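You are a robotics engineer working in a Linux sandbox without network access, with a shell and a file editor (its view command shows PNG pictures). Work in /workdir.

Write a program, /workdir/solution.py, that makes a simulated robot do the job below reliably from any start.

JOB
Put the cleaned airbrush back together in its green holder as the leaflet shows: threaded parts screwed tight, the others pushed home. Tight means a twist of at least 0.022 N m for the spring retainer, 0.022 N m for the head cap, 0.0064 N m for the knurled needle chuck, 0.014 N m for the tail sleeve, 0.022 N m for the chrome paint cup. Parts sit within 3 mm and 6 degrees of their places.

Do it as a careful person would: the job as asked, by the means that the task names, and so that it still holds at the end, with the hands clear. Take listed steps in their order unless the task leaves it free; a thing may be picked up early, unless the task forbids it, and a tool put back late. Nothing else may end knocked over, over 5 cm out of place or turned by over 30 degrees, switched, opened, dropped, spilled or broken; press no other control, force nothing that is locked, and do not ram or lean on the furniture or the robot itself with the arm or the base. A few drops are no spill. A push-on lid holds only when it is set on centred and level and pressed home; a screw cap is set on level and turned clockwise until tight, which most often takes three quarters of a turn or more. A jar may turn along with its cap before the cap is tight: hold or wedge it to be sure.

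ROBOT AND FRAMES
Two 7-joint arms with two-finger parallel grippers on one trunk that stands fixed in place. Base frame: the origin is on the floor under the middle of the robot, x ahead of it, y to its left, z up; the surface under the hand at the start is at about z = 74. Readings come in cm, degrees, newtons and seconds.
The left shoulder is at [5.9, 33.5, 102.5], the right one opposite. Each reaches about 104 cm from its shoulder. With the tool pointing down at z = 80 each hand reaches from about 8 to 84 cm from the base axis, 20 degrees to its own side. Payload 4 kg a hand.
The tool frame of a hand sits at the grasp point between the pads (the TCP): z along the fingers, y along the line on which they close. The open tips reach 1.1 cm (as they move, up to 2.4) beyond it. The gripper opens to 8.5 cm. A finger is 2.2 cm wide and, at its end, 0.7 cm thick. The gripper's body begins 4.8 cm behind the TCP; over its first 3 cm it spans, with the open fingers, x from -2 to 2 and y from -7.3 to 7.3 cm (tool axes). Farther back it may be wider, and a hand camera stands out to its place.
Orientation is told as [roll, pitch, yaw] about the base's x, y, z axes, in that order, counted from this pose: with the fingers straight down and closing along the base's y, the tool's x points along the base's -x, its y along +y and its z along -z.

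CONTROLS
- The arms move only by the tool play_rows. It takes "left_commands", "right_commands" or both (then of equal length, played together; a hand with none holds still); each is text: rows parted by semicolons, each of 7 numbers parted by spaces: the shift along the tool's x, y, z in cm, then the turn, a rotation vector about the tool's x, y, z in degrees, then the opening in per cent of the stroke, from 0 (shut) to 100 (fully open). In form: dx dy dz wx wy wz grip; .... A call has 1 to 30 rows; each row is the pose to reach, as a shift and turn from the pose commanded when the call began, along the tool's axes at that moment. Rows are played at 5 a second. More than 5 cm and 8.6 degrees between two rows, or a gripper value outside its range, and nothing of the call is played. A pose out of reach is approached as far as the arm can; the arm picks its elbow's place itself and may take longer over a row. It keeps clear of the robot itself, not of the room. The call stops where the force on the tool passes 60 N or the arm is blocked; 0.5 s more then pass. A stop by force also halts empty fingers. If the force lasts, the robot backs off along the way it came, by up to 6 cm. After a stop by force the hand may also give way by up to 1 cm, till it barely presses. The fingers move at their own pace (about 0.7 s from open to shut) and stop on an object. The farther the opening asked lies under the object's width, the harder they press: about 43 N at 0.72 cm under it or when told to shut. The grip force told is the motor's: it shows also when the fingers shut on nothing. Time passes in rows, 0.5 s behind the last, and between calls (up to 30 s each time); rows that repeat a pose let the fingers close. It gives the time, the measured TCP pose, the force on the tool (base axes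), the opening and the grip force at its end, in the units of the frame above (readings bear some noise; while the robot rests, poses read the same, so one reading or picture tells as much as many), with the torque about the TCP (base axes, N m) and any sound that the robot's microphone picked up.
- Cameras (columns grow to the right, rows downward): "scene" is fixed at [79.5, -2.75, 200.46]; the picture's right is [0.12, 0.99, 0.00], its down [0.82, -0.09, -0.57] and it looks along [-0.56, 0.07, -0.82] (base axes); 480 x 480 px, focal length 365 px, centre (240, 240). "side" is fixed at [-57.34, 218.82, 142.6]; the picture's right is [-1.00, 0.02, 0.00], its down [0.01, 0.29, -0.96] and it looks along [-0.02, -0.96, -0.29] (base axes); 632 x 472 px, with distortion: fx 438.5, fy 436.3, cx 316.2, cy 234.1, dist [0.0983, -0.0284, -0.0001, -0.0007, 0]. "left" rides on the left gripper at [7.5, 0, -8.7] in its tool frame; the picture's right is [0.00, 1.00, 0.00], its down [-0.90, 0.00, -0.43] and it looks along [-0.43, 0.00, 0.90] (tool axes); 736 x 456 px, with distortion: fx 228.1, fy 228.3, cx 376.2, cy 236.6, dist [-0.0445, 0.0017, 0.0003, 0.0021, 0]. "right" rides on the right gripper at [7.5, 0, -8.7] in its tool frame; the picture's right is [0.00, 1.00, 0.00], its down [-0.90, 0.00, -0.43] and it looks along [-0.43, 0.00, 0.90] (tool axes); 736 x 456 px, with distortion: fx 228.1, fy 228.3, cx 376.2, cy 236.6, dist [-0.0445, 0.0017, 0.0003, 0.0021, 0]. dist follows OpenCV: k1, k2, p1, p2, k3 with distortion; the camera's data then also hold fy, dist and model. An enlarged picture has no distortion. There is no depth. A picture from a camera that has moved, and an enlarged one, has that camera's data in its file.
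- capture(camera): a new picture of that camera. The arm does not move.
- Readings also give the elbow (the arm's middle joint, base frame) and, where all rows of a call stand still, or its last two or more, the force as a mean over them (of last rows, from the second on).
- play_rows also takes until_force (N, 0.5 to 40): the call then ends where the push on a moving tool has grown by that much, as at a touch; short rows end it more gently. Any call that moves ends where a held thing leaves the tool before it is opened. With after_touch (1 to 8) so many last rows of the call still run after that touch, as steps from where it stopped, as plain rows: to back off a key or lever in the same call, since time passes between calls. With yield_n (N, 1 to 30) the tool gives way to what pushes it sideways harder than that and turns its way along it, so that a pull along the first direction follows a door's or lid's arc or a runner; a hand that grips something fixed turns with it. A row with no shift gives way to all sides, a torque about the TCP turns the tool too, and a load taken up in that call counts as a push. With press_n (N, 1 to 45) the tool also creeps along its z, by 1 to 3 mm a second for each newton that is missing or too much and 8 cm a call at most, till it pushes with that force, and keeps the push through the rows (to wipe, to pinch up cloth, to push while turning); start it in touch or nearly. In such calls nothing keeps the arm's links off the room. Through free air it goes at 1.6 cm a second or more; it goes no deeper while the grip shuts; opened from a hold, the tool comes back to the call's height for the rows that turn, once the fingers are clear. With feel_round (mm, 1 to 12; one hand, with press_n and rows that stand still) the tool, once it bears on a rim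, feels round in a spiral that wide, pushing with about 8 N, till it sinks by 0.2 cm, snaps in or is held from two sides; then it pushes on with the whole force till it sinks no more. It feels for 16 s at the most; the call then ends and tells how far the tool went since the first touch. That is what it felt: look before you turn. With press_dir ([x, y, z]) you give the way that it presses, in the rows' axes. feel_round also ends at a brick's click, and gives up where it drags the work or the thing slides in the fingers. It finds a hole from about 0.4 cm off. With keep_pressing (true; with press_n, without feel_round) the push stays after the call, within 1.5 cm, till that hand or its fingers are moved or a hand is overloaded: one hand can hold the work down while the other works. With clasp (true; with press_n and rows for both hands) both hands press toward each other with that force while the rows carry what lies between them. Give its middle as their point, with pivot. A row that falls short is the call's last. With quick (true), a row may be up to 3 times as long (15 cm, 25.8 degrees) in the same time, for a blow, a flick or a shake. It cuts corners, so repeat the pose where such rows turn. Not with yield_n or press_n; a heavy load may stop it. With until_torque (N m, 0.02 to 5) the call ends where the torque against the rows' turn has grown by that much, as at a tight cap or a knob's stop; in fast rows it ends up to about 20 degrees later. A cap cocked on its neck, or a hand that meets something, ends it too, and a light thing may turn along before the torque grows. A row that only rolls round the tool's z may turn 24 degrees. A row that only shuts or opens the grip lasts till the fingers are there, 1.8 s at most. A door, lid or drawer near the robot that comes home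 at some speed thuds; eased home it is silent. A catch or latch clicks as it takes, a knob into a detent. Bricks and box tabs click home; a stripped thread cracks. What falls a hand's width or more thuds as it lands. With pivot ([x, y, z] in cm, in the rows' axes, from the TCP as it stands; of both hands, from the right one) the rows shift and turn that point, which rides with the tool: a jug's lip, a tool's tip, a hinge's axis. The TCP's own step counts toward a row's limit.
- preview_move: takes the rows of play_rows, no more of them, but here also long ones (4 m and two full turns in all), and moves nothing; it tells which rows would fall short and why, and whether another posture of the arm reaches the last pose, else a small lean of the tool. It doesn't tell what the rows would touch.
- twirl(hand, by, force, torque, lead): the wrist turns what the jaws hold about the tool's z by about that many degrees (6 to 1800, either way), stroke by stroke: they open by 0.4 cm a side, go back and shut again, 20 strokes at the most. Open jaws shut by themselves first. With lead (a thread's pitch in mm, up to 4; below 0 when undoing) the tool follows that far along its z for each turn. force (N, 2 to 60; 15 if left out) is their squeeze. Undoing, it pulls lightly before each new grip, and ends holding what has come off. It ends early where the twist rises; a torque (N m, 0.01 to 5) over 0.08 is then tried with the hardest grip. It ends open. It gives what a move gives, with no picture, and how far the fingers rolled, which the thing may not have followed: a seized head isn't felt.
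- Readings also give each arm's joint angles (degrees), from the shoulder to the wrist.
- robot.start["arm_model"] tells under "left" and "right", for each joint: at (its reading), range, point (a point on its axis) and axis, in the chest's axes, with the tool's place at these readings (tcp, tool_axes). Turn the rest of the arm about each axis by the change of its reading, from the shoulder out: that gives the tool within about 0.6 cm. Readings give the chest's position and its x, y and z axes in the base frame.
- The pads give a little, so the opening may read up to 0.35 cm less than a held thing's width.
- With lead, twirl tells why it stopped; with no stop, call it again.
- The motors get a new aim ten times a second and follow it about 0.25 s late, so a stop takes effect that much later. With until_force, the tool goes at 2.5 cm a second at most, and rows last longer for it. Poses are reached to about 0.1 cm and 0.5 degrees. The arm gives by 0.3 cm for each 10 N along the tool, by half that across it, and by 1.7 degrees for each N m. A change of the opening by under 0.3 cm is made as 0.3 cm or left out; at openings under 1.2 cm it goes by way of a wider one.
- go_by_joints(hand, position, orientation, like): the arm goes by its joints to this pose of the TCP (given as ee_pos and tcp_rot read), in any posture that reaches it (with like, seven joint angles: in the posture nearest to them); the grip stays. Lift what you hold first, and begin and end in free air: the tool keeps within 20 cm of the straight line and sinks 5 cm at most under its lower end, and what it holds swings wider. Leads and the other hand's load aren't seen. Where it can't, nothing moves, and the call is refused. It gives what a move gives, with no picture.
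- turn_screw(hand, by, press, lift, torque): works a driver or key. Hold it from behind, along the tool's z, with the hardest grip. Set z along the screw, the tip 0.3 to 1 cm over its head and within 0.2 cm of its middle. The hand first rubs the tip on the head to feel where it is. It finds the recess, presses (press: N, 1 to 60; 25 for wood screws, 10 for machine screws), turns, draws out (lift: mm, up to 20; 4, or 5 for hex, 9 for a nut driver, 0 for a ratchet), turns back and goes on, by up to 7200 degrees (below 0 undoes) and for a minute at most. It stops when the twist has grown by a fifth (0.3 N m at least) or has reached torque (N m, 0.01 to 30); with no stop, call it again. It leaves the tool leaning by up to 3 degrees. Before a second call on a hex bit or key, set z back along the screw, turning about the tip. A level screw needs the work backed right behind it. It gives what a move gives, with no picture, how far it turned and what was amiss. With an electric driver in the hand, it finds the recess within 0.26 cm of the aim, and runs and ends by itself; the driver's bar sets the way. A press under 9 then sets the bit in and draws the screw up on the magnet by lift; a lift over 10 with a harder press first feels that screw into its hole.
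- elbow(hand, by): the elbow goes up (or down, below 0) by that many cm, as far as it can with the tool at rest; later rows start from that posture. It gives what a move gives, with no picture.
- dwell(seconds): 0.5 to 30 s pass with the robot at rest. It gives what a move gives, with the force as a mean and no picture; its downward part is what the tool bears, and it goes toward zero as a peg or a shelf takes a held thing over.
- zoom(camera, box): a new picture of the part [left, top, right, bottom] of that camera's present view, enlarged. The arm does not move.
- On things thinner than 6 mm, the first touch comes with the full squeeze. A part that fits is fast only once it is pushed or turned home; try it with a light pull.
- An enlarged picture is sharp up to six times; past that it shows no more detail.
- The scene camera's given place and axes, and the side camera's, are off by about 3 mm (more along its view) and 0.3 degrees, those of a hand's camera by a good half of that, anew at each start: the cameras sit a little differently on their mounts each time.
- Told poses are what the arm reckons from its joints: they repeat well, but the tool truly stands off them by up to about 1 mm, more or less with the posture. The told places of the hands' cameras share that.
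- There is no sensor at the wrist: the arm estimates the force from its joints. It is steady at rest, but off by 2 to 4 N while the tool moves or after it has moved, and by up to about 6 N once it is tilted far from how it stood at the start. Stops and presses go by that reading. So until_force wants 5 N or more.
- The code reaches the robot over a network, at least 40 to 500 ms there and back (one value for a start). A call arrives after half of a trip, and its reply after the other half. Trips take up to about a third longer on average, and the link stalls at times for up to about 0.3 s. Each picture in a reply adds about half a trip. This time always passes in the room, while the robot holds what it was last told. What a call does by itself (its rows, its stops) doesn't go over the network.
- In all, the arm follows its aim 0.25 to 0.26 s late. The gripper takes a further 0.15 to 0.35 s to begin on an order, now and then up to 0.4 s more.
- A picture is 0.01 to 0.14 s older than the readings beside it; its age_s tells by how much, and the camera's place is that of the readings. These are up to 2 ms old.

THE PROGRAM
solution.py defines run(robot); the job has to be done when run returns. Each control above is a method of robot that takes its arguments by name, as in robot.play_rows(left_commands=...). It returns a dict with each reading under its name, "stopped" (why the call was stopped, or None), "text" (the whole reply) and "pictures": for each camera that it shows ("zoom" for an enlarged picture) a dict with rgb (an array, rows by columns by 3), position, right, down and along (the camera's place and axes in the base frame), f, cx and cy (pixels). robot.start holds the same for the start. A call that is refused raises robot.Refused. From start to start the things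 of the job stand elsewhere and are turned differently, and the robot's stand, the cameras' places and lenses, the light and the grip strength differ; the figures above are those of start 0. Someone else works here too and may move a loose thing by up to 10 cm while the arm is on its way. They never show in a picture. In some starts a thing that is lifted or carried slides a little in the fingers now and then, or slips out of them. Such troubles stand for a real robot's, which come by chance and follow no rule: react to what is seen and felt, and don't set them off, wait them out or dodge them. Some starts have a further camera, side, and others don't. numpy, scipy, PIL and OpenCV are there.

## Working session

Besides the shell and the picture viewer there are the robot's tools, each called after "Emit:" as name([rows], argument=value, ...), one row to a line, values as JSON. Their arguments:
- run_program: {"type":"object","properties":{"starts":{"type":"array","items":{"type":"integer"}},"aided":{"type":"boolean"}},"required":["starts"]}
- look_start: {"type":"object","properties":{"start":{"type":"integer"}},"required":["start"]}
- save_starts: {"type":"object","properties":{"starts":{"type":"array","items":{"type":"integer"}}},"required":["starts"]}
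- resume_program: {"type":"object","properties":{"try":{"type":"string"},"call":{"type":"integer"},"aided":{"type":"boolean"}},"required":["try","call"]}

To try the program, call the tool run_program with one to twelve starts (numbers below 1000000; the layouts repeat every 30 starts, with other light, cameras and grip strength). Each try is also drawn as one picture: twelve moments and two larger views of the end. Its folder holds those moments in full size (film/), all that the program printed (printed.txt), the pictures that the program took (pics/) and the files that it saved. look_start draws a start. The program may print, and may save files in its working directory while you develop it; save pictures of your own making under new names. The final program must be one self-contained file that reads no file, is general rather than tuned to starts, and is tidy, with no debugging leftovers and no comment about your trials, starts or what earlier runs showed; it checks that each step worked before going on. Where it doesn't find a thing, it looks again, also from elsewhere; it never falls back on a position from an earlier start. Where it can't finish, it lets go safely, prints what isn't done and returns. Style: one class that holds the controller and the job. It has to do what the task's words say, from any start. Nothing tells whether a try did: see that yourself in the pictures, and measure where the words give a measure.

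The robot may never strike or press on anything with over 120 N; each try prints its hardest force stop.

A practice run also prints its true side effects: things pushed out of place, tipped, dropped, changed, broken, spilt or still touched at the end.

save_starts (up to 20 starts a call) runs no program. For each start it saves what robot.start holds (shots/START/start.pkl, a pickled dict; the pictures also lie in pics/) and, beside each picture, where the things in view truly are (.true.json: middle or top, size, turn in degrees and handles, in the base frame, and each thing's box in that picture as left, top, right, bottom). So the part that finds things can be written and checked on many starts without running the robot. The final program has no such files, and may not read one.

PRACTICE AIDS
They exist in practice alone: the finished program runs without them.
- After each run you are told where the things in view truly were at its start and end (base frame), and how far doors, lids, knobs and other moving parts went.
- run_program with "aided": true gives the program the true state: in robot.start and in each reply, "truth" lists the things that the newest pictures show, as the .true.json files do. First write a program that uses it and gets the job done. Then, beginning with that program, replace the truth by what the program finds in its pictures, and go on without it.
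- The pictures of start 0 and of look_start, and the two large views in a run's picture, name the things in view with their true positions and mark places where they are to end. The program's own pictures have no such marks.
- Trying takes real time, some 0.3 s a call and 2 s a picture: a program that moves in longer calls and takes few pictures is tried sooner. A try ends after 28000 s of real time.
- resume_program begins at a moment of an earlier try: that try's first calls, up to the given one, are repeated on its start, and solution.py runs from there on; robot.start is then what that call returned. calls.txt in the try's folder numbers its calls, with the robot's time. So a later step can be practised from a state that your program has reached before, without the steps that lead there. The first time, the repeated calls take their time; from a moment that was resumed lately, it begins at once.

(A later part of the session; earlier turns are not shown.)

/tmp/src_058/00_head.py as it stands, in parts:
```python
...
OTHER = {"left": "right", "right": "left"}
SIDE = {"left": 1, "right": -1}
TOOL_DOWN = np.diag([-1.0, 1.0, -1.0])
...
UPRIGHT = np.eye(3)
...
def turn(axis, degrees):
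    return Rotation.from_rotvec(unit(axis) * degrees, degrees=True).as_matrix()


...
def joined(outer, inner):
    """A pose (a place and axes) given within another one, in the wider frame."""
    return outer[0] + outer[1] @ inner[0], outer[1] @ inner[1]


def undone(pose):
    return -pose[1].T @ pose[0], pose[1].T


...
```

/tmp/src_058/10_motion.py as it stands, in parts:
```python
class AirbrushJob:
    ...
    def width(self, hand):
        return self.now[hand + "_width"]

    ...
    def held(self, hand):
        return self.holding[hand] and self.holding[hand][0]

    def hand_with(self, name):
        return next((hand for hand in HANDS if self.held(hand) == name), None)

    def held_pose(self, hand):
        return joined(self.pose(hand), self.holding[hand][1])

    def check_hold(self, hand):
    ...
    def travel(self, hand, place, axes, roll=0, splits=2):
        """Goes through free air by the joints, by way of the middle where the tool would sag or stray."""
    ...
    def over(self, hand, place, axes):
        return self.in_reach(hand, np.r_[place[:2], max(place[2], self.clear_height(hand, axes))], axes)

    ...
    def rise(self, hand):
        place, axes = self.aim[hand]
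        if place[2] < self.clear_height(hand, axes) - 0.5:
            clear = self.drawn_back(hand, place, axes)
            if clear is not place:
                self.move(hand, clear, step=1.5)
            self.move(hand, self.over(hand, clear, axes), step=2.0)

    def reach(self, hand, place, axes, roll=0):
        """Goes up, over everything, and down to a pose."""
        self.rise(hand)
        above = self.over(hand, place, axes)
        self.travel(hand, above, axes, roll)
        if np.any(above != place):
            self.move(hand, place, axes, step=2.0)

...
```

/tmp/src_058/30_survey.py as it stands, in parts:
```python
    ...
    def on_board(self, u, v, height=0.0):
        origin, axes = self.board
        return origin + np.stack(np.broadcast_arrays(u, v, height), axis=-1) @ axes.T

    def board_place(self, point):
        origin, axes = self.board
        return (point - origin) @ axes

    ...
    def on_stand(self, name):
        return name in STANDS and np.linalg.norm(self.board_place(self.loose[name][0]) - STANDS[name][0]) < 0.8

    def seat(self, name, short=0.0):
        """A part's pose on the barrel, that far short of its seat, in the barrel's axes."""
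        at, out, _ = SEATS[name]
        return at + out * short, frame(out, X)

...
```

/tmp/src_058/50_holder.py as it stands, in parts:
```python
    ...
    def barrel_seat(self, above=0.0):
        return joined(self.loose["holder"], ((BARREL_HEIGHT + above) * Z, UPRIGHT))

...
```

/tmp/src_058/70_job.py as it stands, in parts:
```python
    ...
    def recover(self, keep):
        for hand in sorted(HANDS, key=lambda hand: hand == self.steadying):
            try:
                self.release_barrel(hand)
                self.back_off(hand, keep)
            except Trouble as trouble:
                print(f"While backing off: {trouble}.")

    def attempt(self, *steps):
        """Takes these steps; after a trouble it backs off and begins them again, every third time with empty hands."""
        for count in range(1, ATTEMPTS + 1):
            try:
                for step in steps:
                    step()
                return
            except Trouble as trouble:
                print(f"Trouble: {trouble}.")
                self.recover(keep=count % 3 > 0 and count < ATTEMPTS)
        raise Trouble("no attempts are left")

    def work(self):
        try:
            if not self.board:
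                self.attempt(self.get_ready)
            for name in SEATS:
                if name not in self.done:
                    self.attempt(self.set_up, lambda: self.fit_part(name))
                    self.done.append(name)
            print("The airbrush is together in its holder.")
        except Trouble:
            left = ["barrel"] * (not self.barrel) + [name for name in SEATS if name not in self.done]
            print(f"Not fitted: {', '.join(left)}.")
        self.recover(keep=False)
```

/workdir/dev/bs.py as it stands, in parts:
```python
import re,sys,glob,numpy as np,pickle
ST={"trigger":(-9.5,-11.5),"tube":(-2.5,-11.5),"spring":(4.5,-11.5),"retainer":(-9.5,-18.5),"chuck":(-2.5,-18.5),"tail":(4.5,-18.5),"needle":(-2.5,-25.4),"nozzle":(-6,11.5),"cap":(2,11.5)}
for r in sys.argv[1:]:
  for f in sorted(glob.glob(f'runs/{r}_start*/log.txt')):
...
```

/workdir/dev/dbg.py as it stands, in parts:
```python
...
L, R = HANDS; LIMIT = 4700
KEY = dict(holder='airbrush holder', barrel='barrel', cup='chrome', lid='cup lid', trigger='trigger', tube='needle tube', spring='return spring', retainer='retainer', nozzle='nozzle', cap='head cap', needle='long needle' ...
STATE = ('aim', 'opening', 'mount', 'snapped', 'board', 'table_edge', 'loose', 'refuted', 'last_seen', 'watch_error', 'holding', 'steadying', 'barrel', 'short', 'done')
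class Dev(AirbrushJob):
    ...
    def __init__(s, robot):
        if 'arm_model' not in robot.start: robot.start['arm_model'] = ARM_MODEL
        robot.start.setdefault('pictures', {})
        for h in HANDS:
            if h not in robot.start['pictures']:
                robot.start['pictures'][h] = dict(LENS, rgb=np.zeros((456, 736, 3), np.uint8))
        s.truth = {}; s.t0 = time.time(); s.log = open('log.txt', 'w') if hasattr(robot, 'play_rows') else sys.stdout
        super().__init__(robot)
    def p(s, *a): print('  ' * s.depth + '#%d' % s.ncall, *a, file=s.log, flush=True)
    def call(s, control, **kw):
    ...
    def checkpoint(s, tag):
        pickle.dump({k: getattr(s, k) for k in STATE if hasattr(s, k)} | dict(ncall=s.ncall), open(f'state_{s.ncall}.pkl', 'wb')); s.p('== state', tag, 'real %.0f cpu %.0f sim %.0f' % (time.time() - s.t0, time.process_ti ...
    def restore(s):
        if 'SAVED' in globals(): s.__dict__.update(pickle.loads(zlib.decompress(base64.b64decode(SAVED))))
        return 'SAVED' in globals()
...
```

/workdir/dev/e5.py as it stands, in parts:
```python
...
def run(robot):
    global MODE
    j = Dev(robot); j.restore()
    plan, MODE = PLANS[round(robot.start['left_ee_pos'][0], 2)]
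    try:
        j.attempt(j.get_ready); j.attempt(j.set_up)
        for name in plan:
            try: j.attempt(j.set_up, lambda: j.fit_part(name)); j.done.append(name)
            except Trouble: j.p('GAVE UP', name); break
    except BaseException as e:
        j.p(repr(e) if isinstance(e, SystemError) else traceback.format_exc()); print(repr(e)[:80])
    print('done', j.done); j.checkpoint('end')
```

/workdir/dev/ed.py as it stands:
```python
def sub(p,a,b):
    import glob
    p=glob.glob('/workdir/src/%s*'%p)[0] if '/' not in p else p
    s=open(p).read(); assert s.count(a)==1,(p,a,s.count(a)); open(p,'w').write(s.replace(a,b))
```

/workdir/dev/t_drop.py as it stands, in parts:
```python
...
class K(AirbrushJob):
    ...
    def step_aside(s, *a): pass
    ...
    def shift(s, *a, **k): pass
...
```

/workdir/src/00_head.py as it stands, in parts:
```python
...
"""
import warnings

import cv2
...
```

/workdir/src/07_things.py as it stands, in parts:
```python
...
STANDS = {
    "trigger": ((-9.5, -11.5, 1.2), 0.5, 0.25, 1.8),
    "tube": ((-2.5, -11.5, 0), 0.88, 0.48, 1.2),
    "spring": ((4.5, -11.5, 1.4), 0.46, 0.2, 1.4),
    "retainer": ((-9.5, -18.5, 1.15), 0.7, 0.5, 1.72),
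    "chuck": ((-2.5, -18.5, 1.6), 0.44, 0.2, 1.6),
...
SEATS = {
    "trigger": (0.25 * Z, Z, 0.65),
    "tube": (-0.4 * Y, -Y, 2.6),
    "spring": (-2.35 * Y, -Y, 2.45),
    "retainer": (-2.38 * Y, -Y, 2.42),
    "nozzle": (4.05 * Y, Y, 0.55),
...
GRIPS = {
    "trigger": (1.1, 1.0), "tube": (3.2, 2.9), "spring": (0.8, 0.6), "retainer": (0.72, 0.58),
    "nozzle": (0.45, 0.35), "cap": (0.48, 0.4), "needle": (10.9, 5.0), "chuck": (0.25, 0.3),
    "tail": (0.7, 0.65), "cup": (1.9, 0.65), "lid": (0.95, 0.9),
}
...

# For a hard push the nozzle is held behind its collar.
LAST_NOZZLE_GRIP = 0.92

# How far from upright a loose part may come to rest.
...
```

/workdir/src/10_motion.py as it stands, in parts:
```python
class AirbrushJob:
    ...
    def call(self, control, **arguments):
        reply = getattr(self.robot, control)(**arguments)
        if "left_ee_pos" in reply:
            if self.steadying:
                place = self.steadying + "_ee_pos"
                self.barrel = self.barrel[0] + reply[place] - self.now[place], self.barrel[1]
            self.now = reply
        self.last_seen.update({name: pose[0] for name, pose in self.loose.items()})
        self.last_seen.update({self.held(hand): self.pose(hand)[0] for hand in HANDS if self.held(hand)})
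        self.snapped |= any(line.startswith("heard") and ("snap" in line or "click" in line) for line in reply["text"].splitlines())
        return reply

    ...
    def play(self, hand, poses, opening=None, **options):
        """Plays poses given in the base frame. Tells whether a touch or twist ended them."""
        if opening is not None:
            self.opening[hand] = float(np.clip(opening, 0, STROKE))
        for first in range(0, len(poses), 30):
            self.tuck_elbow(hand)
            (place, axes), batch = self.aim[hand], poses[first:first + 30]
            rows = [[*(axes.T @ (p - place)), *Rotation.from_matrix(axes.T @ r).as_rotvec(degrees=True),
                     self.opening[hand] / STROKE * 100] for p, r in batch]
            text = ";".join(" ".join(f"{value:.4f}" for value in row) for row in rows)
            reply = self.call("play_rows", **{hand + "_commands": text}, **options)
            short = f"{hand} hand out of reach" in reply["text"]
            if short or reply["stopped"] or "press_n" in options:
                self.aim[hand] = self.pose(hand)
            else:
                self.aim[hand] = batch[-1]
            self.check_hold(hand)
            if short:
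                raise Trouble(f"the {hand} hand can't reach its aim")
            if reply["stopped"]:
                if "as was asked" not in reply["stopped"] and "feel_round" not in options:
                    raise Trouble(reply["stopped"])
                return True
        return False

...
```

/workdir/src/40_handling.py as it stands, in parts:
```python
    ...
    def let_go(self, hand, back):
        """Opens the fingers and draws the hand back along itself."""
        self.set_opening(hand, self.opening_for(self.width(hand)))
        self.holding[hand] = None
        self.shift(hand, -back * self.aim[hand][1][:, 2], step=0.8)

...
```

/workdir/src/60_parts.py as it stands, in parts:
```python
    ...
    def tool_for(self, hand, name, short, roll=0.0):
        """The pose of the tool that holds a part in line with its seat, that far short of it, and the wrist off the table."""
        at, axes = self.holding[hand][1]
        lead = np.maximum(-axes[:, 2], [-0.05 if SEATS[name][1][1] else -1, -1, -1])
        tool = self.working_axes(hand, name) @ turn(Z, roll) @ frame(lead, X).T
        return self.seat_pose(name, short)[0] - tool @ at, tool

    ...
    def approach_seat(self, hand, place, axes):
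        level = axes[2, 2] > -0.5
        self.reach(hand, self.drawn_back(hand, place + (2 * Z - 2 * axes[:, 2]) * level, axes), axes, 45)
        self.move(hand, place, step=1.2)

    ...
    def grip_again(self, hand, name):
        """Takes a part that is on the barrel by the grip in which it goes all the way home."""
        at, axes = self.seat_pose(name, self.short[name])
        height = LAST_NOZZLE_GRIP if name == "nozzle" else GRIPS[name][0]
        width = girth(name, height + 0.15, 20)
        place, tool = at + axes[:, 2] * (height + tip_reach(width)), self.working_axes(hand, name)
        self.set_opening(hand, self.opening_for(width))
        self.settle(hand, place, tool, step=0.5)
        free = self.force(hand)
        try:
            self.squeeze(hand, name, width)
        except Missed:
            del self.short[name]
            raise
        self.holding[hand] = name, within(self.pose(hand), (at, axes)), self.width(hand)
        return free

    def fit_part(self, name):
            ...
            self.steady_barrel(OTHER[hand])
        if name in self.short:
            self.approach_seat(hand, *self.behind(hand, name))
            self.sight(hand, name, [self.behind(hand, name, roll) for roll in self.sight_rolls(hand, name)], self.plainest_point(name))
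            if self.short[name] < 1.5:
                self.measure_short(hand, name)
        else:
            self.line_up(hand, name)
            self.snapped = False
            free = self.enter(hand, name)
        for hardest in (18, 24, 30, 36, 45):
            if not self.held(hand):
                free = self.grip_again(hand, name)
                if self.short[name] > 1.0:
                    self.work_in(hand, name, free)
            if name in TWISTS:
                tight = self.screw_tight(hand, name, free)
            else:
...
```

```bash
cd /workdir && cat dev/ed.py && cat > /tmp/p1.py <<'EOF'
exec(open('dev/ed.py').read())
sub('10_', '''        self.snapped = False
        self.board = None''', '''        self.snapped = self.popped = False
        self.board = None''')
sub('10_', '''        self.snapped |= any(line.startswith("heard") and ("snap" in line or "click" in line) for line in reply["text"].splitlines())
''', '''        for sound in re.findall(r"snap|click|pop", "".join(re.findall(r"^heard.*", reply["text"], re.M))):
            self.snapped, self.popped = sound != "pop", sound == "pop"
''')
sub('00_', 'import warnings\n', 'import re\nimport warnings\n')
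sub('07_', '''# For a hard push the nozzle is held behind its collar.
LAST_NOZZLE_GRIP = 0.92
''', '''# A second grip on a part that is on the barrel keeps behind the nozzle's collar and behind the retainer.
LAST_GRIPS = {"nozzle": 0.92, "tube": 3.75}

# Parts that slide over a pushed one and may pop it out of its seat.
MAY_LOOSEN = {"retainer": "tube", "chuck": "needle"}
''')
sub('60_', 'height = LAST_NOZZLE_GRIP if name == "nozzle" else GRIPS[name][0]', 'height = LAST_GRIPS.get(name, GRIPS[name][0])')
sub('70_', '''                    self.done.append(name)
''', '''                    if self.popped and name in MAY_LOOSEN:
                        self.attempt(self.set_up, lambda: self.fit_part(MAY_LOOSEN[name]))
                    self.done.append(name)
''')
EOF
python3 /tmp/p1.py; sed -i "s/'snapped', 'board'/'snapped', 'popped', 'board'/" dev/dbg.py
cat > dev/e6.py <<'EOF'
ATTEMPTS = 5; LIMIT = 3500
# (name, drops, fit)
PLANS = {
 43.33: [('trigger', 1, 0), ('tube', 3, 0), ('spring', 2, 0), ('chuck', 9, 0)],
 44.6: [('trigger', 1, 0), ('spring', 3, 0), ('retainer', 2, 0), ('tube', 9, 0)],
 49.46: [('trigger', 0, 0), ('retainer', 3, 0), ('tube', 2, 0), ('tail', 9, 0)],
 37.63: [('nozzle90', 0, 1), ('cap', 3, 0), ('cup', 2, 0), ('trigger', 9, 0)],
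 44.5: [('nozzle', 1, 1), ('cap', 2, 0), ('cup', 2, 0), ('lid', 9, 0)],
 51.7: [('trigger', 0, 0), ('needle', 3, 0), ('chuck', 2, 0), ('spring', 9, 0)],
 52.03: [('trigger', 0, 0), ('chuck', 3, 0), ('needle', 2, 0), ('retainer', 9, 0)],
 43.95: [('trigger', 1, 0), ('tail', 2, 0), ('needle', 2, 0), ('nozzle', 9, 0)],
 50.81: [('nozzle180', 0, 1), ('cup', 1, 1), ('lid', 3, 0), ('cap', 9, 0)],
 44.1: [('barrel', 2, 0), ('holder', 1, 0), ('trigger', 3, 0), ('nozzle', 9, 0)],
 40.85: [('nozzle', 3, 1), ('lid', 2, 0), ('cup', 9, 0)],
 48.64: [('holder', 2, 0), ('barrel', 1, 0), ('nozzle45', 0, 1), ('cap', 9, 0)]}
class Dropped(Exception): pass
class Taken(Exception): pass
def let_slip(s, hand, mode):
    name = s.held(hand); s.drops[name] -= 1; at = s.held_pose(hand)[0]
    for o in (s.width(hand) + 1.2, 0):
        s.call('play_rows', **{hand + '_commands': ';'.join(['0 0 0 0 0 0 %.1f' % min(100, o / 8.5 * 100)] * 3)})
    s.p('DROP', name, mode, s.board_place(at)); s.pending = name, s.ncall
    try: s.check_hold(hand)
    except Trouble: raise Dropped
def recovered(s, name):
    if s.pending and s.pending[0] == name: s.p('RECOVERED', name, s.ncall - s.pending[1]); s.results.append('%s:%d' % (name, s.ncall - s.pending[1])); s.pending = None
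take0 = Dev.take
def take(s, name, hands):
    hand = take0(s, name, hands); recovered(s, name)
    if s.drops.get(name, 0) > 0:
        s.barrel = s.barrel_seat(); mode = s.rng.choice(['path', 'line', 'near'], p=[.45, .35, .2])
        s.step_aside(OTHER[hand])
        place, axes = s.tool_for(hand, name, SEATS[name][2] + (0.7 if mode == 'near' else 2.0))
        if mode == 'path':
            home = s.on_board(*(STANDS[name][0][:2] if name in STANDS else (4, 25 * SIDE[hand])))
            s.rise(hand); s.travel(hand, s.over(hand, home + (place - home) * s.rng.uniform(0, 1), axes), axes)
        else: s.approach_seat(hand, place, axes)
        let_slip(s, hand, mode)
    if not s.fitting: raise Taken
    return hand
Dev.take = take
swing0 = Dev.swing_to
def swing(s, hand, place, degrees=0.0):
    if s.held(hand) == 'holder' and s.drops.get('holder', 0) > 0 and np.linalg.norm(place - s.aim[hand][0]) > 3 and (s.barrel or s.drops['holder'] > 1):
        swing0(s, hand, s.aim[hand][0] + (place - s.aim[hand][0]) * s.rng.uniform(.2, .9)); let_slip(s, hand, 'path')
    swing0(s, hand, place, degrees)
Dev.swing_to = swing
barrel0 = Dev.take_barrel
def barrel(s):
    hand = barrel0(s); recovered(s, 'barrel')
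    if s.drops.get('barrel', 0) > 0:
        end = joined(s.barrel_seat(7), undone(s.holding[hand][1])); s.step_aside(OTHER[hand], 24)
        if s.drops['barrel'] == 2: s.rise(hand)
        else: s.reach(hand, *end)
        let_slip(s, hand, 'path')
    return hand
Dev.take_barrel = barrel
behind0 = Dev.grips_from_behind
def behind(s, name, height):
    g = behind0(s, name, height)
    if name == 'nozzle' and s.spin and s.on_stand(name): return [(g[0][0], turn(Z, s.spin) @ g[0][1], g[0][2])]
    return g
Dev.grips_from_behind = behind
def run(robot):
    j = Dev(robot); j.restore(); key = round(robot.start['left_ee_pos'][0], 2); plan = PLANS[key]
    j.rng = np.random.default_rng(int(key * 100)); j.pending = None; j.results = []; j.spin = 0
    j.drops = {n: k for n, k, _ in plan if n in ('holder', 'barrel')}
    def loop(*steps):
        while True:
            try: return j.attempt(*steps)
            except Dropped: j.recover(True)
    try:
        j.attempt(j.get_ready); loop(j.set_up); recovered(j, 'holder')
        for name, count, j.fitting in plan:
            if name in ('holder', 'barrel'): continue
            if name[-1].isdigit(): name, j.spin = 'nozzle', int(name[6:])
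            j.drops[name] = count
            try: loop(j.set_up, lambda: j.fit_part(name)); j.done.append(name); j.results.append(name + ' fitted')
            except Taken:
                hand = j.hand_with(name); j.reach(hand, j.on_board(4, 47 * SIDE[hand], 19), TOOL_DOWN); j.shift(hand, -(14 - 9 * (name == 'needle')) * Z); j.let_go(hand, 1); j.loose[name] = j.on_board(10, 70), UPRIGHT
            except Trouble:
                j.p('GAVE UP', name); j.results.append(name + ' FAILED'); j.pending = None
                if name not in j.short: j.loose[name] = j.on_board(10, 70), UPRIGHT
    except BaseException as e:
        j.p(repr(e) if isinstance(e, SystemError) else traceback.format_exc()); j.results.append(repr(e)[:40])
    j.p('RESULTS', j.results, j.pending); j.checkpoint('end')
EOF
sed -i 's/print(f"Trouble: {trouble}.")/print(f"Trouble: {trouble}.")/' src/70_job.py
cat >> dev/e6.py <<'EOF'
import builtins
def print(*a, **k):
    if 'file' in k: builtins.print(*a, **k)
EOF
dev/mk.sh dev/e6.py; grep -n "turn_in" dev/dbg.py
```

```text
def sub(p,a,b):
    import glob
    p=glob.glob('/workdir/src/%s*'%p)[0] if '/' not in p else p
    s=open(p).read(); assert s.count(a)==1,(p,a,s.count(a)); open(p,'w').write(s.replace(a,b))
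```

Emit:
run_program(starts=[0,2,6,7,8,9,10,11,14,15,17,19], aided=true)

```text
start 0: the program ran to its end; ended at 2190 s after 1369 calls; force stops 0; side effects: none; picture: runs/059_start0/film.png
truly, at the start (base frame, cm): airbrush holder middle [44.7, -6.0, 78.5], turned -172.0 degrees; bare airbrush barrel middle [32.7, -6.8, 75.5], turned 0.0 degrees; return spring middle [46.5, -18.0, 77.0], turned -90.0 degrees; trigger button middle [32.5, -18.0, 77.1], turned -90.0 degrees; needle tube middle [39.5, -18.0, 77.1], turned -90.0 degrees; spring retainer middle [32.5, -25.0, 76.9], turned -90.0 degrees; brass nozzle middle [36.0, 5.0, 77.3], turned -90.0 degrees; head cap middle [44.0, 5.0, 77.2], turned -90.0 degrees; long needle middle [39.5, -31.9, 80.8], turned -90.0 degrees; knurled needle chuck middle [39.5, -25.0, 77.1], turned -90.0 degrees; tail sleeve middle [46.5, -25.0, 77.7], turned -90.0 degrees; chrome paint cup middle [27.1, -8.5, 75.4], turned -174.0 degrees; paint cup lid middle [30.4, 20.1, 75.8], turned -154.0 degrees; airbrush leaflet middle [69.0, -12.2, 87.3], turned -87.0 degrees; orange t-shirt middle [67.3, -60.2, 77.6], its own corners (two of the hem, then the upper outer ends) [[67.8, -68.1, 74.5], [66.9, -60.9, 74.5], [77.1, -55.2, 74.5], [59.6, -65.7, 74.5]], the middle of its top edge [69.6, -51.8, 74.9], 21% lying open; shirt basket middle [68.2, -60.5, 77.5], turned 0.0 degrees
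truly, at the end (base frame, cm): airbrush holder middle [30.4, 2.6, 78.5], turned -93.0 degrees; bare airbrush barrel middle [30.4, 3.1, 80.6], turned 92.0 degrees; return spring middle [46.1, -53.3, 74.7], turned 46.0 degrees; trigger button middle [43.3, 1.6, 75.4], turned -90.0 degrees; needle tube middle [29.9, -4.8, 76.0], turned -160.0 degrees; spring retainer middle [32.5, -24.9, 76.9], turned -90.0 degrees; brass nozzle middle [36.0, 5.1, 77.3], turned -90.0 degrees; head cap middle [44.0, 5.1, 77.2], turned -90.0 degrees; long needle middle [39.5, -31.9, 80.8], turned -90.0 degrees; knurled needle chuck middle [38.9, -21.0, 75.3], turned 179.0 degrees; tail sleeve middle [46.5, -24.9, 77.7], turned -90.0 degrees; chrome paint cup middle [47.5, 20.8, 76.1], turned 6.0 degrees; paint cup lid middle [51.0, 25.6, 75.8], turned -154.0 degrees; airbrush board middle [42.0, -6.4, 76.7], turned -90.0 degrees; airbrush leaflet middle [69.0, -12.2, 87.3], turned -87.0 degrees

start 2: the program ran to its end; ended at 1827 s after 1272 calls; force stops 0; side effects: none; picture: runs/059_start2/film.png
truly, at the start (base frame, cm): airbrush holder middle [50.2, -6.7, 78.5], turned -44.0 degrees; bare airbrush barrel middle [37.3, -4.0, 75.5], turned 0.0 degrees; return spring middle [51.1, -15.1, 77.0], turned -90.0 degrees; trigger button middle [37.1, -15.2, 77.1], turned -90.0 degrees; needle tube middle [44.1, -15.2, 77.1], turned -90.0 degrees; spring retainer middle [37.2, -22.2, 76.9], turned -90.0 degrees; brass nozzle middle [40.5, 7.8, 77.3], turned -90.0 degrees; head cap middle [48.5, 7.8, 77.2], turned -90.0 degrees; long needle middle [44.1, -29.1, 80.8], turned -90.0 degrees; knurled needle chuck middle [44.2, -22.2, 77.1], turned -90.0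 degrees; tail sleeve middle [51.2, -22.1, 77.7], turned -90.0 degrees; chrome paint cup middle [58.8, 8.6, 76.0], turned -101.0 degrees; paint cup lid middle [55.4, 16.6, 75.8], turned -109.0 degrees; airbrush board middle [46.6, -3.7, 76.7], turned -90.0 degrees; airbrush leaflet middle [75.1, -8.8, 87.3], turned -94.0 degrees
truly, at the end (base frame, cm): airbrush holder middle [34.8, 4.8, 78.5], turned -94.0 degrees; bare airbrush barrel middle [34.8, 5.3, 80.6], turned 89.0 degrees; return spring middle [31.5, -5.0, 74.4], turned 177.0 degrees; trigger button middle [30.0, -4.1, 75.0], turned 58.0 degrees; needle tube middle [39.5, -8.5, 75.2], turned 174.0 degrees; spring retainer middle [31.7, -2.0, 74.7], turned 43.0 degrees; head cap middle [48.5, 7.9, 77.2], turned -90.0 degrees; long needle middle [44.0, -29.0, 80.8], turned -90.0 degrees; knurled needle chuck middle [44.1, -22.1, 77.1], turned -90.0 degrees; tail sleeve middle [51.1, -22.1, 77.7], turned -90.0 degrees; chrome paint cup middle [58.8, 8.6, 76.1], turned -100.0 degrees; paint cup lid middle [55.4, 16.7, 75.8], turned -109.0 degrees; airbrush board middle [46.5, -3.6, 76.7], turned -90.0 degrees; airbrush leaflet middle [75.1, -8.8, 87.3], turned -94.0 degrees; orange t-shirt middle [72.3, -60.2, 77.6], its own corners (two of the hem, then the upper outer ends) [[72.8, -68.1, 74.5], [71.9, -60.9, 74.5], [82.1, -55.2, 74.5], [64.6, -65.7, 74.5]], the middle of its top edge [74.6, -51.8, 74.9], 21% lying open; shirt basket middle [73.2, -60.5, 77.5], turned 0.0 degrees

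start 6: the program ran to its end; ended at 2533 s after 1318 calls; force stops 0; side effects: none; picture: runs/059_start6/film.png
truly, at the start (base frame, cm): airbrush holder middle [51.7, 3.7, 78.5], turned -45.0 degrees; bare airbrush barrel middle [40.6, 5.3, 75.5], turned 0.0 degrees; return spring middle [54.4, -5.9, 77.0], turned -90.0 degrees; trigger button middle [40.4, -6.0, 77.1], turned -90.0 degrees; needle tube middle [47.4, -5.9, 77.1], turned -90.0 degrees; spring retainer middle [40.4, -12.9, 76.9], turned -90.0 degrees; brass nozzle middle [43.8, 17.1, 77.3], turned -90.0 degrees; head cap middle [51.8, 17.1, 77.2], turned -90.0 degrees; long needle middle [47.4, -19.8, 80.8], turned -90.0 degrees; knurled needle chuck middle [47.4, -12.9, 77.1], turned -90.0 degrees; tail sleeve middle [54.4, -12.9, 77.7], turned -90.0 degrees; chrome paint cup middle [44.2, 29.3, 76.0], turned -107.0 degrees; paint cup lid middle [39.5, -1.6, 75.8], turned 20.0 degrees; airbrush board middle [49.8, 5.6, 76.7], turned -90.0 degrees; airbrush leaflet middle [76.1, 0.8, 87.3], turned -92.0 degrees
truly, at the end (base frame, cm): airbrush holder middle [38.0, 14.5, 78.5], turned -94.0 degrees; bare airbrush barrel middle [38.0, 15.0, 80.6], turned 92.0 degrees; return spring middle [54.4, -5.9, 77.0], turned -89.0 degrees; trigger button middle [54.6, -40.5, 74.5], turned 179.0 degrees; needle tube middle [37.0, 6.6, 75.2], turned 174.0 degrees; spring retainer middle [54.9, -31.5, 74.6], turned 167.0 degrees; head cap middle [51.8, 17.1, 77.2], turned -90.0 degrees; long needle middle [47.4, -19.8, 80.8], turned -90.0 degrees; knurled needle chuck middle [47.4, -12.9, 77.1], turned -90.0 degrees; tail sleeve middle [45.6, -1.0, 75.5], turned 0.0 degrees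; chrome paint cup middle [54.1, 32.4, 76.0], turned -108.0 degrees; paint cup lid middle [58.5, 37.6, 75.8], turned 16.0 degrees; airbrush board middle [49.8, 5.6, 76.7], turned -90.0 degrees; airbrush leaflet middle [76.1, 0.8, 87.3], turned -92.0 degrees; orange t-shirt middle [77.3, -50.2, 77.6], its own corners (two of the hem, then the upper outer ends) [[77.7, -58.1, 74.5], [76.9, -50.9, 74.5], [87.1, -45.3, 74.5], [69.6, -55.7, 74.5]], the middle of its top edge [79.5, -41.8, 74.9], 21% lying open; shirt basket middle [78.2, -50.5, 77.5], turned 0.0 degrees

start 7: the program ran to its end; ended at 1903 s after 946 calls; force stops 0; side effects: none; picture: runs/059_start7/film.png
truly, at the start (base frame, cm): airbrush holder middle [43.0, -11.5, 78.5], turned -90.0 degrees; bare airbrush barrel middle [32.7, -11.8, 75.5], turned 0.0 degrees; return spring middle [46.5, -23.0, 77.0], turned -90.0 degrees; trigger button middle [32.5, -23.0, 77.1], turned -90.0 degrees; needle tube middle [39.5, -23.0, 77.1], turned -90.0 degrees; spring retainer middle [32.5, -30.0, 76.9], turned -90.0 degrees; brass nozzle middle [36.0, 0.0, 77.3], turned -90.0 degrees; head cap middle [44.0, 0.0, 77.2], turned -90.0 degrees; long needle middle [39.5, -36.9, 80.8], turned -90.0 degrees; knurled needle chuck middle [39.5, -30.0, 77.1], turned -90.0 degrees; tail sleeve middle [46.5, -30.0, 77.7], turned -90.0 degrees; chrome paint cup middle [41.3, 6.8, 76.0], turned 75.0 degrees; paint cup lid middle [53.5, -14.4, 75.8], turned -143.0 degrees; airbrush board middle [42.0, -11.5, 76.7], turned -90.0 degrees; airbrush leaflet middle [70.2, -2.8, 87.3], turned -98.0 degrees; orange t-shirt middle [67.3, -65.2, 77.6], its own corners (two of the hem, then the upper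 outer ends) [[67.8, -73.1, 74.5], [66.9, -65.9, 74.5], [77.1, -60.2, 74.5], [59.6, -70.7, 74.5]], the middle of its top edge [69.6, -56.8, 74.9], 21% lying open
truly, at the end (base frame, cm): airbrush holder middle [30.2, -2.8, 78.5], turned -94.0 degrees; bare airbrush barrel middle [30.3, -2.4, 80.6], turned 91.0 degrees; return spring middle [46.5, -23.0, 77.0], turned -90.0 degrees; trigger button middle [45.4, -14.1, 75.9], turned -84.0 degrees; needle tube middle [39.5, -23.0, 77.1], turned -90.0 degrees; spring retainer middle [32.5, -30.0, 76.9], turned -90.0 degrees; brass nozzle middle [30.6, 2.2, 82.0], turned 160.0 degrees; head cap middle [26.7, 4.9, 74.6], turned -172.0 degrees; long needle middle [39.5, -37.0, 80.8], turned -90.0 degrees; knurled needle chuck middle [39.5, -30.0, 77.1], turned -90.0 degrees; tail sleeve middle [46.5, -30.0, 77.7], turned -90.0 degrees; chrome paint cup middle [42.4, 19.1, 76.0], turned 109.0 degrees; paint cup lid middle [46.9, 15.4, 75.8], turned -143.0 degrees; airbrush board middle [42.0, -11.5, 76.7], turned -90.0 degrees; airbrush leaflet middle [70.2, -2.8, 87.3], turned -98.0 degrees

start 8: the program ran to its end; ended at 2035 s after 1137 calls; force stops 0; side effects: none; picture: runs/059_start8/film.png
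truly, at the start (base frame, cm): airbrush holder middle [43.0, -1.5, 78.5], turned -90.0 degrees; bare airbrush barrel middle [32.7, -1.8, 75.5], turned 0.0 degrees; return spring middle [46.5, -13.0, 77.0], turned -90.0 degrees; trigger button middle [32.5, -13.0, 77.1], turned -90.0 degrees; needle tube middle [39.5, -13.0, 77.1], turned -90.0 degrees; spring retainer middle [32.5, -20.0, 76.9], turned -90.0 degrees; brass nozzle middle [36.0, 10.0, 77.3], turned -90.0 degrees; head cap middle [44.0, 10.0, 77.2], turned -90.0 degrees; long needle middle [39.5, -26.9, 80.8], turned -90.0 degrees; knurled needle chuck middle [39.5, -20.0, 77.1], turned -90.0 degrees; tail sleeve middle [46.5, -20.0, 77.7], turned -90.0 degrees; chrome paint cup middle [33.0, 20.6, 76.0], turned 16.0 degrees; paint cup lid middle [53.9, -0.5, 75.8], turned 91.0 degrees; orange t-shirt middle [67.3, -55.2, 77.6], its own corners (two of the hem, then the upper outer ends) [[67.8, -63.1, 74.5], [66.9, -55.9, 74.5], [77.1, -50.2, 74.5], [59.6, -60.7, 74.5]], the middle of its top edge [69.6, -46.8, 74.9], 21% lying open; airbrush leaflet middle [69.8, -8.6, 87.3], turned -94.0 degrees; shirt basket middle [68.2, -55.5, 77.5], turned 0.0 degrees
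truly, at the end (base frame, cm): airbrush holder middle [31.2, 9.1, 78.5], turned -94.0 degrees; bare airbrush barrel middle [31.2, 9.6, 80.6], turned 124.0 degrees; return spring middle [47.6, -11.3, 77.0], turned -90.0 degrees; trigger button middle [33.6, -11.3, 77.1], turned -90.0 degrees; needle tube middle [40.6, -11.3, 77.1], turned -90.0 degrees; spring retainer middle [33.7, -18.3, 76.9], turned -90.0 degrees; head cap middle [46.3, 44.6, 74.6], turned -107.0 degrees; long needle middle [40.6, -25.2, 80.8], turned -90.0 degrees; knurled needle chuck middle [40.6, -18.3, 77.1], turned -90.0 degrees; tail sleeve middle [47.6, -18.3, 77.7], turned -90.0 degrees; chrome paint cup middle [31.3, 11.3, 84.8], turned -143.0 degrees; paint cup lid middle [31.3, 11.3, 87.0], turned 162.0 degrees; airbrush board middle [43.1, 0.2, 76.7], turned -90.0 degrees; airbrush leaflet middle [69.8, -8.6, 87.3], turned -94.0 degrees

start 9: the program ran to its end; ended at 1765 s after 967 calls; force stops 0; side effects: none; picture: runs/059_start9/film.png
truly, at the start (base frame, cm): airbrush holder middle [57.5, -2.3, 78.5], turned 45.0 degrees; bare airbrush barrel middle [42.7, -1.8, 75.5], turned 0.0 degrees; return spring middle [56.5, -13.0, 77.0], turned -90.0 degrees; trigger button middle [42.5, -13.0, 77.1], turned -90.0 degrees; needle tube middle [49.5, -13.0, 77.1], turned -90.0 degrees; spring retainer middle [42.5, -20.0, 76.9], turned -90.0 degrees; brass nozzle middle [46.0, 10.0, 77.3], turned -90.0 degrees; head cap middle [54.0, 10.0, 77.2], turned -90.0 degrees; long needle middle [49.5, -26.9, 80.8], turned -90.0 degrees; knurled needle chuck middle [49.5, -20.0, 77.1], turned -90.0 degrees; tail sleeve middle [56.5, -20.0, 77.7], turned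 -90.0 degrees; chrome paint cup middle [63.6, 13.4, 76.0], turned 162.0 degrees; paint cup lid middle [38.2, 8.4, 75.8], turned -136.0 degrees; airbrush board middle [52.0, -1.5, 76.7], turned -90.0 degrees; airbrush leaflet middle [80.9, -4.3, 87.3], turned -90.0 degrees
truly, at the end (base frame, cm): airbrush holder middle [40.2, 7.6, 78.5], turned -94.0 degrees; bare airbrush barrel middle [40.3, 8.1, 80.6], turned 92.0 degrees; return spring middle [39.9, -0.9, 75.3], turned -165.0 degrees; trigger button middle [54.1, -50.3, 75.0], turned 47.0 degrees; needle tube middle [49.5, -13.0, 77.1], turned -90.0 degrees; spring retainer middle [42.5, -20.0, 76.9], turned -90.0 degrees; brass nozzle middle [46.0, 10.0, 77.3], turned -90.0 degrees; head cap middle [54.0, 10.0, 77.2], turned -90.0 degrees; long needle middle [39.1, -5.1, 75.0], turned -3.0 degrees; knurled needle chuck middle [57.3, -45.8, 74.4], turned 147.0 degrees; tail sleeve middle [56.5, -20.0, 77.7], turned -90.0 degrees; chrome paint cup middle [63.5, 13.4, 76.0], turned 162.0 degrees; paint cup lid middle [56.9, 25.4, 75.8], turned -136.0 degrees; airbrush board middle [52.0, -1.5, 76.7], turned -90.0 degrees; orange t-shirt middle [77.3, -55.2, 77.6], its own corners (two of the hem, then the upper outer ends) [[77.8, -63.1, 74.5], [76.9, -55.9, 74.5], [87.1, -50.2, 74.5], [69.6, -60.7, 74.5]], the middle of its top edge [79.6, -46.8, 74.9], 21% lying open; shirt basket middle [78.2, -55.5, 77.5], turned 0.0 degrees

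start 10: the program ran to its end; ended at 2110 s after 1269 calls; force stops 0; side effects: none; picture: runs/059_start10/film.png
truly, at the start (base frame, cm): airbrush holder middle [45.8, -3.1, 78.5], turned 93.0 degrees; bare airbrush barrel middle [32.7, -1.8, 75.5], turned 0.0 degrees; return spring middle [46.5, -13.0, 77.0], turned -90.0 degrees; trigger button middle [32.5, -13.0, 77.1], turned -90.0 degrees; needle tube middle [39.5, -13.0, 77.1], turned -90.0 degrees; spring retainer middle [32.5, -20.0, 76.9], turned -90.0 degrees; brass nozzle middle [36.0, 10.0, 77.3], turned -90.0 degrees; head cap middle [44.0, 10.0, 77.2], turned -90.0 degrees; long needle middle [39.5, -26.9, 80.8], turned -90.0 degrees; knurled needle chuck middle [39.5, -20.0, 77.1], turned -90.0 degrees; tail sleeve middle [46.5, -20.0, 77.7], turned -90.0 degrees; chrome paint cup middle [37.7, 23.9, 76.0], turned 126.0 degrees; paint cup lid middle [24.1, 12.6, 74.9], turned 173.0 degrees; airbrush leaflet middle [69.9, -3.7, 87.3], turned -98.0 degrees; airbrush board middle [42.0, -1.5, 76.7], turned -90.0 degrees
truly, at the end (base frame, cm): airbrush holder middle [30.2, 7.2, 78.5], turned -94.0 degrees; bare airbrush barrel middle [30.3, 7.7, 80.6], turned 91.0 degrees; return spring middle [46.5, -13.0, 77.0], turned -90.0 degrees; trigger button middle [45.1, -45.8, 75.0], turned -178.0 degrees; needle tube middle [39.5, -13.0, 77.1], turned -90.0 degrees; spring retainer middle [28.9, 0.4, 75.6], turned -151.0 degrees; head cap middle [44.0, 10.0, 77.2], turned -90.0 degrees; long needle middle [32.2, -7.5, 75.0], turned 177.0 degrees; knurled needle chuck middle [26.9, -11.1, 74.4], turned 142.0 degrees; tail sleeve middle [46.5, -20.0, 77.7], turned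 -90.0 degrees; chrome paint cup middle [46.5, 25.6, 76.1], turned 127.0 degrees; paint cup lid middle [50.9, 30.5, 75.8], turned 173.0 degrees; airbrush board middle [42.0, -1.5, 76.7], turned -90.0 degrees; airbrush leaflet middle [69.9, -3.7, 87.3], turned -98.0 degrees

start 11: the program ran to its end; ended at 2123 s after 1148 calls; force stops 0; side effects: ab nozzle is still touched; picture: runs/059_start11/film.png
truly, at the start (base frame, cm): airbrush holder middle [50.1, 0.1, 78.5], turned 179.0 degrees; bare airbrush barrel middle [41.2, -3.3, 75.5], turned -1.0 degrees; trigger button middle [40.7, -14.5, 77.1], turned -91.0 degrees; needle tube middle [47.7, -14.6, 77.1], turned -91.0 degrees; spring retainer middle [40.5, -21.5, 76.9], turned -91.0 degrees; head cap middle [52.7, 8.3, 77.2], turned -91.0 degrees; long needle middle [47.3, -28.6, 80.8], turned -91.0 degrees; knurled needle chuck middle [47.5, -21.6, 77.1], turned -91.0 degrees; tail sleeve middle [54.5, -21.8, 77.7], turned -91.0 degrees; chrome paint cup middle [47.6, 9.7, 76.0], turned -129.0 degrees; paint cup lid middle [50.5, 18.0, 75.8], turned -80.0 degrees; airbrush board middle [50.4, -3.2, 76.7], turned -91.0 degrees; airbrush leaflet middle [78.4, -2.4, 87.3], turned -94.0 degrees
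truly, at the end (base frame, cm): airbrush holder middle [39.0, 6.0, 78.5], turned -95.0 degrees; bare airbrush barrel middle [39.0, 6.5, 80.6], turned 88.0 degrees; return spring middle [54.7, -14.8, 77.0], turned -91.0 degrees; trigger button middle [39.0, 6.1, 83.4], turned -48.0 degrees; needle tube middle [47.7, -14.7, 77.1], turned -91.0 degrees; spring retainer middle [40.6, -21.5, 76.9], turned -91.0 degrees; brass nozzle middle [48.5, -2.3, 89.9], turned 2.0 degrees; head cap middle [52.7, 8.2, 77.2], turned -91.0 degrees; long needle middle [37.9, -6.7, 75.0], turned 175.0 degrees; knurled needle chuck middle [47.6, -21.7, 77.1], turned -91.0 degrees; tail sleeve middle [53.5, -50.3, 76.8], turned -52.0 degrees; chrome paint cup middle [55.7, 23.4, 76.1], turned -128.0 degrees; paint cup lid middle [50.5, 18.0, 75.8], turned -80.0 degrees; airbrush board middle [50.4, -3.2, 76.7], turned -91.0 degrees; airbrush leaflet middle [78.4, -2.4, 87.3], turned -94.0 degrees

start 14: the program ran to its end; ended at 1640 s after 841 calls; force stops 0; side effects: ab lid on the floor; picture: runs/059_start14/film.png
truly, at the start (base frame, cm): airbrush holder middle [47.7, 1.3, 78.5], turned -30.0 degrees; bare airbrush barrel middle [31.7, -1.1, 75.5], turned 2.0 degrees; return spring middle [45.8, -11.9, 77.0], turned -88.0 degrees; trigger button middle [31.8, -12.3, 77.1], turned -88.0 degrees; needle tube middle [38.8, -12.1, 77.1], turned -88.0 degrees; spring retainer middle [32.0, -19.3, 76.9], turned -88.0 degrees; brass nozzle middle [34.6, 10.8, 77.3], turned -88.0 degrees; head cap middle [42.6, 11.0, 77.2], turned -88.0 degrees; long needle middle [39.1, -26.1, 80.8], turned -88.0 degrees; knurled needle chuck middle [39.0, -19.1,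 77.1], turned -88.0 degrees; tail sleeve middle [46.0, -18.9, 77.7], turned -88.0 degrees; chrome paint cup middle [39.0, 17.4, 76.0], turned 142.0 degrees; paint cup lid middle [28.8, 23.0, 75.8], turned 25.0 degrees; airbrush leaflet middle [67.4, -11.7, 87.3], turned -90.0 degrees; airbrush board middle [41.0, -0.6, 76.7], turned -88.0 degrees
truly, at the end (base frame, cm): airbrush holder middle [29.1, 8.0, 78.5], turned -93.0 degrees; bare airbrush barrel middle [29.1, 8.5, 80.6], turned 79.0 degrees; return spring middle [45.8, -12.0, 77.0], turned -88.0 degrees; trigger button middle [31.8, -12.4, 77.1], turned -88.0 degrees; needle tube middle [38.8, -12.2, 77.1], turned -88.0 degrees; spring retainer middle [32.0, -19.4, 76.9], turned -88.0 degrees; brass nozzle middle [29.3, 13.0, 82.0], turned 177.0 degrees; head cap middle [33.7, 12.4, 75.5], turned -177.0 degrees; long needle middle [39.2, -26.1, 80.8], turned -88.0 degrees; knurled needle chuck middle [39.0, -19.2, 77.1], turned -88.0 degrees; tail sleeve middle [46.0, -19.0, 77.7], turned -88.0 degrees; chrome paint cup middle [39.0, 17.3, 76.0], turned 142.0 degrees; paint cup lid middle [73.5, 59.0, 1.0], turned -103.0 degrees; airbrush board middle [41.0, -0.6, 76.7], turned -88.0 degrees; orange t-shirt middle [67.3, -55.2, 77.6], its own corners (two of the hem, then the upper outer ends) [[67.8, -63.1, 74.5], [66.9, -55.9, 74.5], [77.1, -50.2, 74.5], [59.6, -60.7, 74.5]], the middle of its top edge [69.6, -46.8, 74.9], 21% lying open; shirt basket middle [68.2, -55.5, 77.5], turned 0.0 degrees

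start 15: the program ran to its end; ended at 908 s after 484 calls; force stops 0; side effects: none; picture: runs/059_start15/film.png
truly, at the start (base frame, cm): airbrush holder middle [47.7, 1.7, 78.5], turned 14.0 degrees; bare airbrush barrel middle [37.7, 3.2, 75.5], turned 0.0 degrees; return spring middle [51.5, -8.0, 77.0], turned -90.0 degrees; trigger button middle [37.5, -8.0, 77.1], turned -90.0 degrees; needle tube middle [44.5, -8.0, 77.1], turned -90.0 degrees; spring retainer middle [37.5, -15.0, 76.9], turned -90.0 degrees; head cap middle [49.0, 15.0, 77.2], turned -90.0 degrees; long needle middle [44.5, -21.9, 80.8], turned -90.0 degrees; knurled needle chuck middle [44.5, -15.0, 77.1], turned -90.0 degrees; tail sleeve middle [51.5, -15.0, 77.7], turned -90.0 degrees; chrome paint cup middle [55.9, 26.4, 76.0], turned 136.0 degrees; paint cup lid middle [57.9, -3.3, 75.8], turned -144.0 degrees; airbrush board middle [47.0, 3.5, 76.7], turned -90.0 degrees; airbrush leaflet middle [75.4, 10.1, 87.3], turned -88.0 degrees
truly, at the end (base frame, cm): airbrush holder middle [54.0, 3.6, 78.5], turned -180.0 degrees; bare airbrush barrel middle [54.5, 3.6, 80.6], turned 0.0 degrees; return spring middle [51.5, -8.0, 77.0], turned -90.0 degrees; trigger button middle [37.5, -8.0, 77.1], turned -90.0 degrees; needle tube middle [44.5, -8.0, 77.1], turned -90.0 degrees; spring retainer middle [37.5, -15.0, 76.9], turned -90.0 degrees; brass nozzle middle [41.0, 15.0, 77.3], turned -90.0 degrees; head cap middle [49.0, 15.0, 77.2], turned -90.0 degrees; long needle middle [44.5, -21.9, 80.8], turned -90.0 degrees; knurled needle chuck middle [44.5, -15.0, 77.1], turned -90.0 degrees; tail sleeve middle [51.5, -15.0, 77.7], turned -90.0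 degrees; chrome paint cup middle [55.9, 26.4, 76.0], turned 136.0 degrees; paint cup lid middle [46.9, 34.6, 75.8], turned -144.0 degrees; airbrush board middle [47.0, 3.5, 76.7], turned -90.0 degrees; airbrush leaflet middle [75.4, 10.1, 87.3], turned -88.0 degrees

start 17: the program ran to its end; ended at 2020 s after 897 calls; force stops 0; side effects: ab cup is still touched; picture: runs/059_start17/film.png
truly, at the start (base frame, cm): airbrush holder middle [54.3, 1.2, 78.5], turned -168.0 degrees; bare airbrush barrel middle [42.7, 3.2, 75.5], turned 0.0 degrees; return spring middle [56.5, -8.0, 77.0], turned -90.0 degrees; trigger button middle [42.5, -8.0, 77.1], turned -90.0 degrees; needle tube middle [49.5, -8.0, 77.1], turned -90.0 degrees; spring retainer middle [42.5, -15.0, 76.9], turned -90.0 degrees; brass nozzle middle [46.0, 15.0, 77.3], turned -90.0 degrees; head cap middle [54.0, 15.0, 77.2], turned -90.0 degrees; long needle middle [49.5, -21.9, 80.8], turned -90.0 degrees; knurled needle chuck middle [49.5, -15.0, 77.1], turned -90.0 degrees; tail sleeve middle [56.5, -15.0, 77.7], turned -90.0 degrees; chrome paint cup middle [58.9, 23.7, 76.0], turned 168.0 degrees; paint cup lid middle [51.1, 25.2, 75.8], turned 50.0 degrees; airbrush board middle [52.0, 3.5, 76.7], turned -90.0 degrees; airbrush leaflet middle [80.5, -1.9, 87.3], turned -95.0 degrees
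truly, at the end (base frame, cm): airbrush holder middle [40.3, 12.6, 78.5], turned -94.0 degrees; bare airbrush barrel middle [40.3, 13.1, 80.6], turned 91.0 degrees; trigger button middle [42.5, -8.0, 77.1], turned -90.0 degrees; needle tube middle [49.5, -8.0, 77.1], turned -90.0 degrees; spring retainer middle [42.5, -15.0, 76.9], turned -90.0 degrees; head cap middle [54.0, 15.0, 77.2], turned -90.0 degrees; long needle middle [49.5, -21.9, 80.8], turned -90.0 degrees; knurled needle chuck middle [49.5, -15.0, 77.1], turned -90.0 degrees; tail sleeve middle [56.5, -15.0, 77.7], turned -90.0 degrees; chrome paint cup middle [57.0, 1.8, 89.8], turned -180.0 degrees; paint cup lid middle [13.8, 14.4, 5.5], turned 13.0 degrees; airbrush board middle [52.0, 3.5, 76.7], turned -90.0 degrees; airbrush leaflet middle [80.5, -1.9, 87.3], turned -95.0 degrees

start 19: the program ran to its end; ended at 829 s after 426 calls; force stops 0; side effects: none; picture: runs/059_start19/film.png
truly, at the start (base frame, cm): airbrush holder middle [50.7, 3.8, 78.5], turned -39.0 degrees; bare airbrush barrel middle [36.6, 1.1, 75.5], turned 1.0 degrees; return spring middle [50.7, -9.8, 77.0], turned -89.0 degrees; trigger button middle [36.7, -10.1, 77.1], turned -89.0 degrees; needle tube middle [43.7, -9.9, 77.1], turned -89.0 degrees; spring retainer middle [36.8, -17.1, 76.9], turned -89.0 degrees; brass nozzle middle [39.6, 13.0, 77.3], turned -89.0 degrees; head cap middle [47.6, 13.2, 77.2], turned -89.0 degrees; long needle middle [44.0, -23.9, 80.8], turned -89.0 degrees; knurled needle chuck middle [43.8, -16.9, 77.1], turned -89.0 degrees; tail sleeve middle [50.8, -16.8, 77.7], turned -89.0 degrees; chrome paint cup middle [36.0, 22.7, 76.0], turned 104.0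 degrees; paint cup lid middle [33.1, 9.3, 75.8], turned -10.0 degrees; airbrush leaflet middle [76.4, -6.6, 87.3], turned -101.0 degrees; airbrush board middle [45.9, 1.6, 76.7], turned -89.0 degrees
truly, at the end (base frame, cm): airbrush holder middle [52.7, 1.9, 78.5], turned -180.0 degrees; bare airbrush barrel middle [53.2, 1.9, 80.6], turned 5.0 degrees; return spring middle [50.7, -9.8, 77.0], turned -89.0 degrees; trigger button middle [36.7, -10.1, 77.1], turned -89.0 degrees; needle tube middle [43.7, -9.9, 77.1], turned -89.0 degrees; spring retainer middle [36.8, -17.1, 76.9], turned -89.0 degrees; brass nozzle middle [39.6, 13.0, 77.3], turned -89.0 degrees; head cap middle [47.6, 13.2, 77.2], turned -89.0 degrees; long needle middle [44.0, -23.9, 80.8], turned -89.0 degrees; knurled needle chuck middle [43.8, -16.9, 77.1], turned -89.0 degrees; tail sleeve middle [50.8, -16.8, 77.7], turned -89.0 degrees; chrome paint cup middle [50.0, 29.0, 76.0], turned 104.0 degrees; paint cup lid middle [45.2, 32.6, 75.8], turned -10.0 degrees; airbrush board middle [45.9, 1.6, 76.7], turned -89.0 degrees; airbrush leaflet middle [76.4, -6.6, 87.3], turned -101.0 degrees
```

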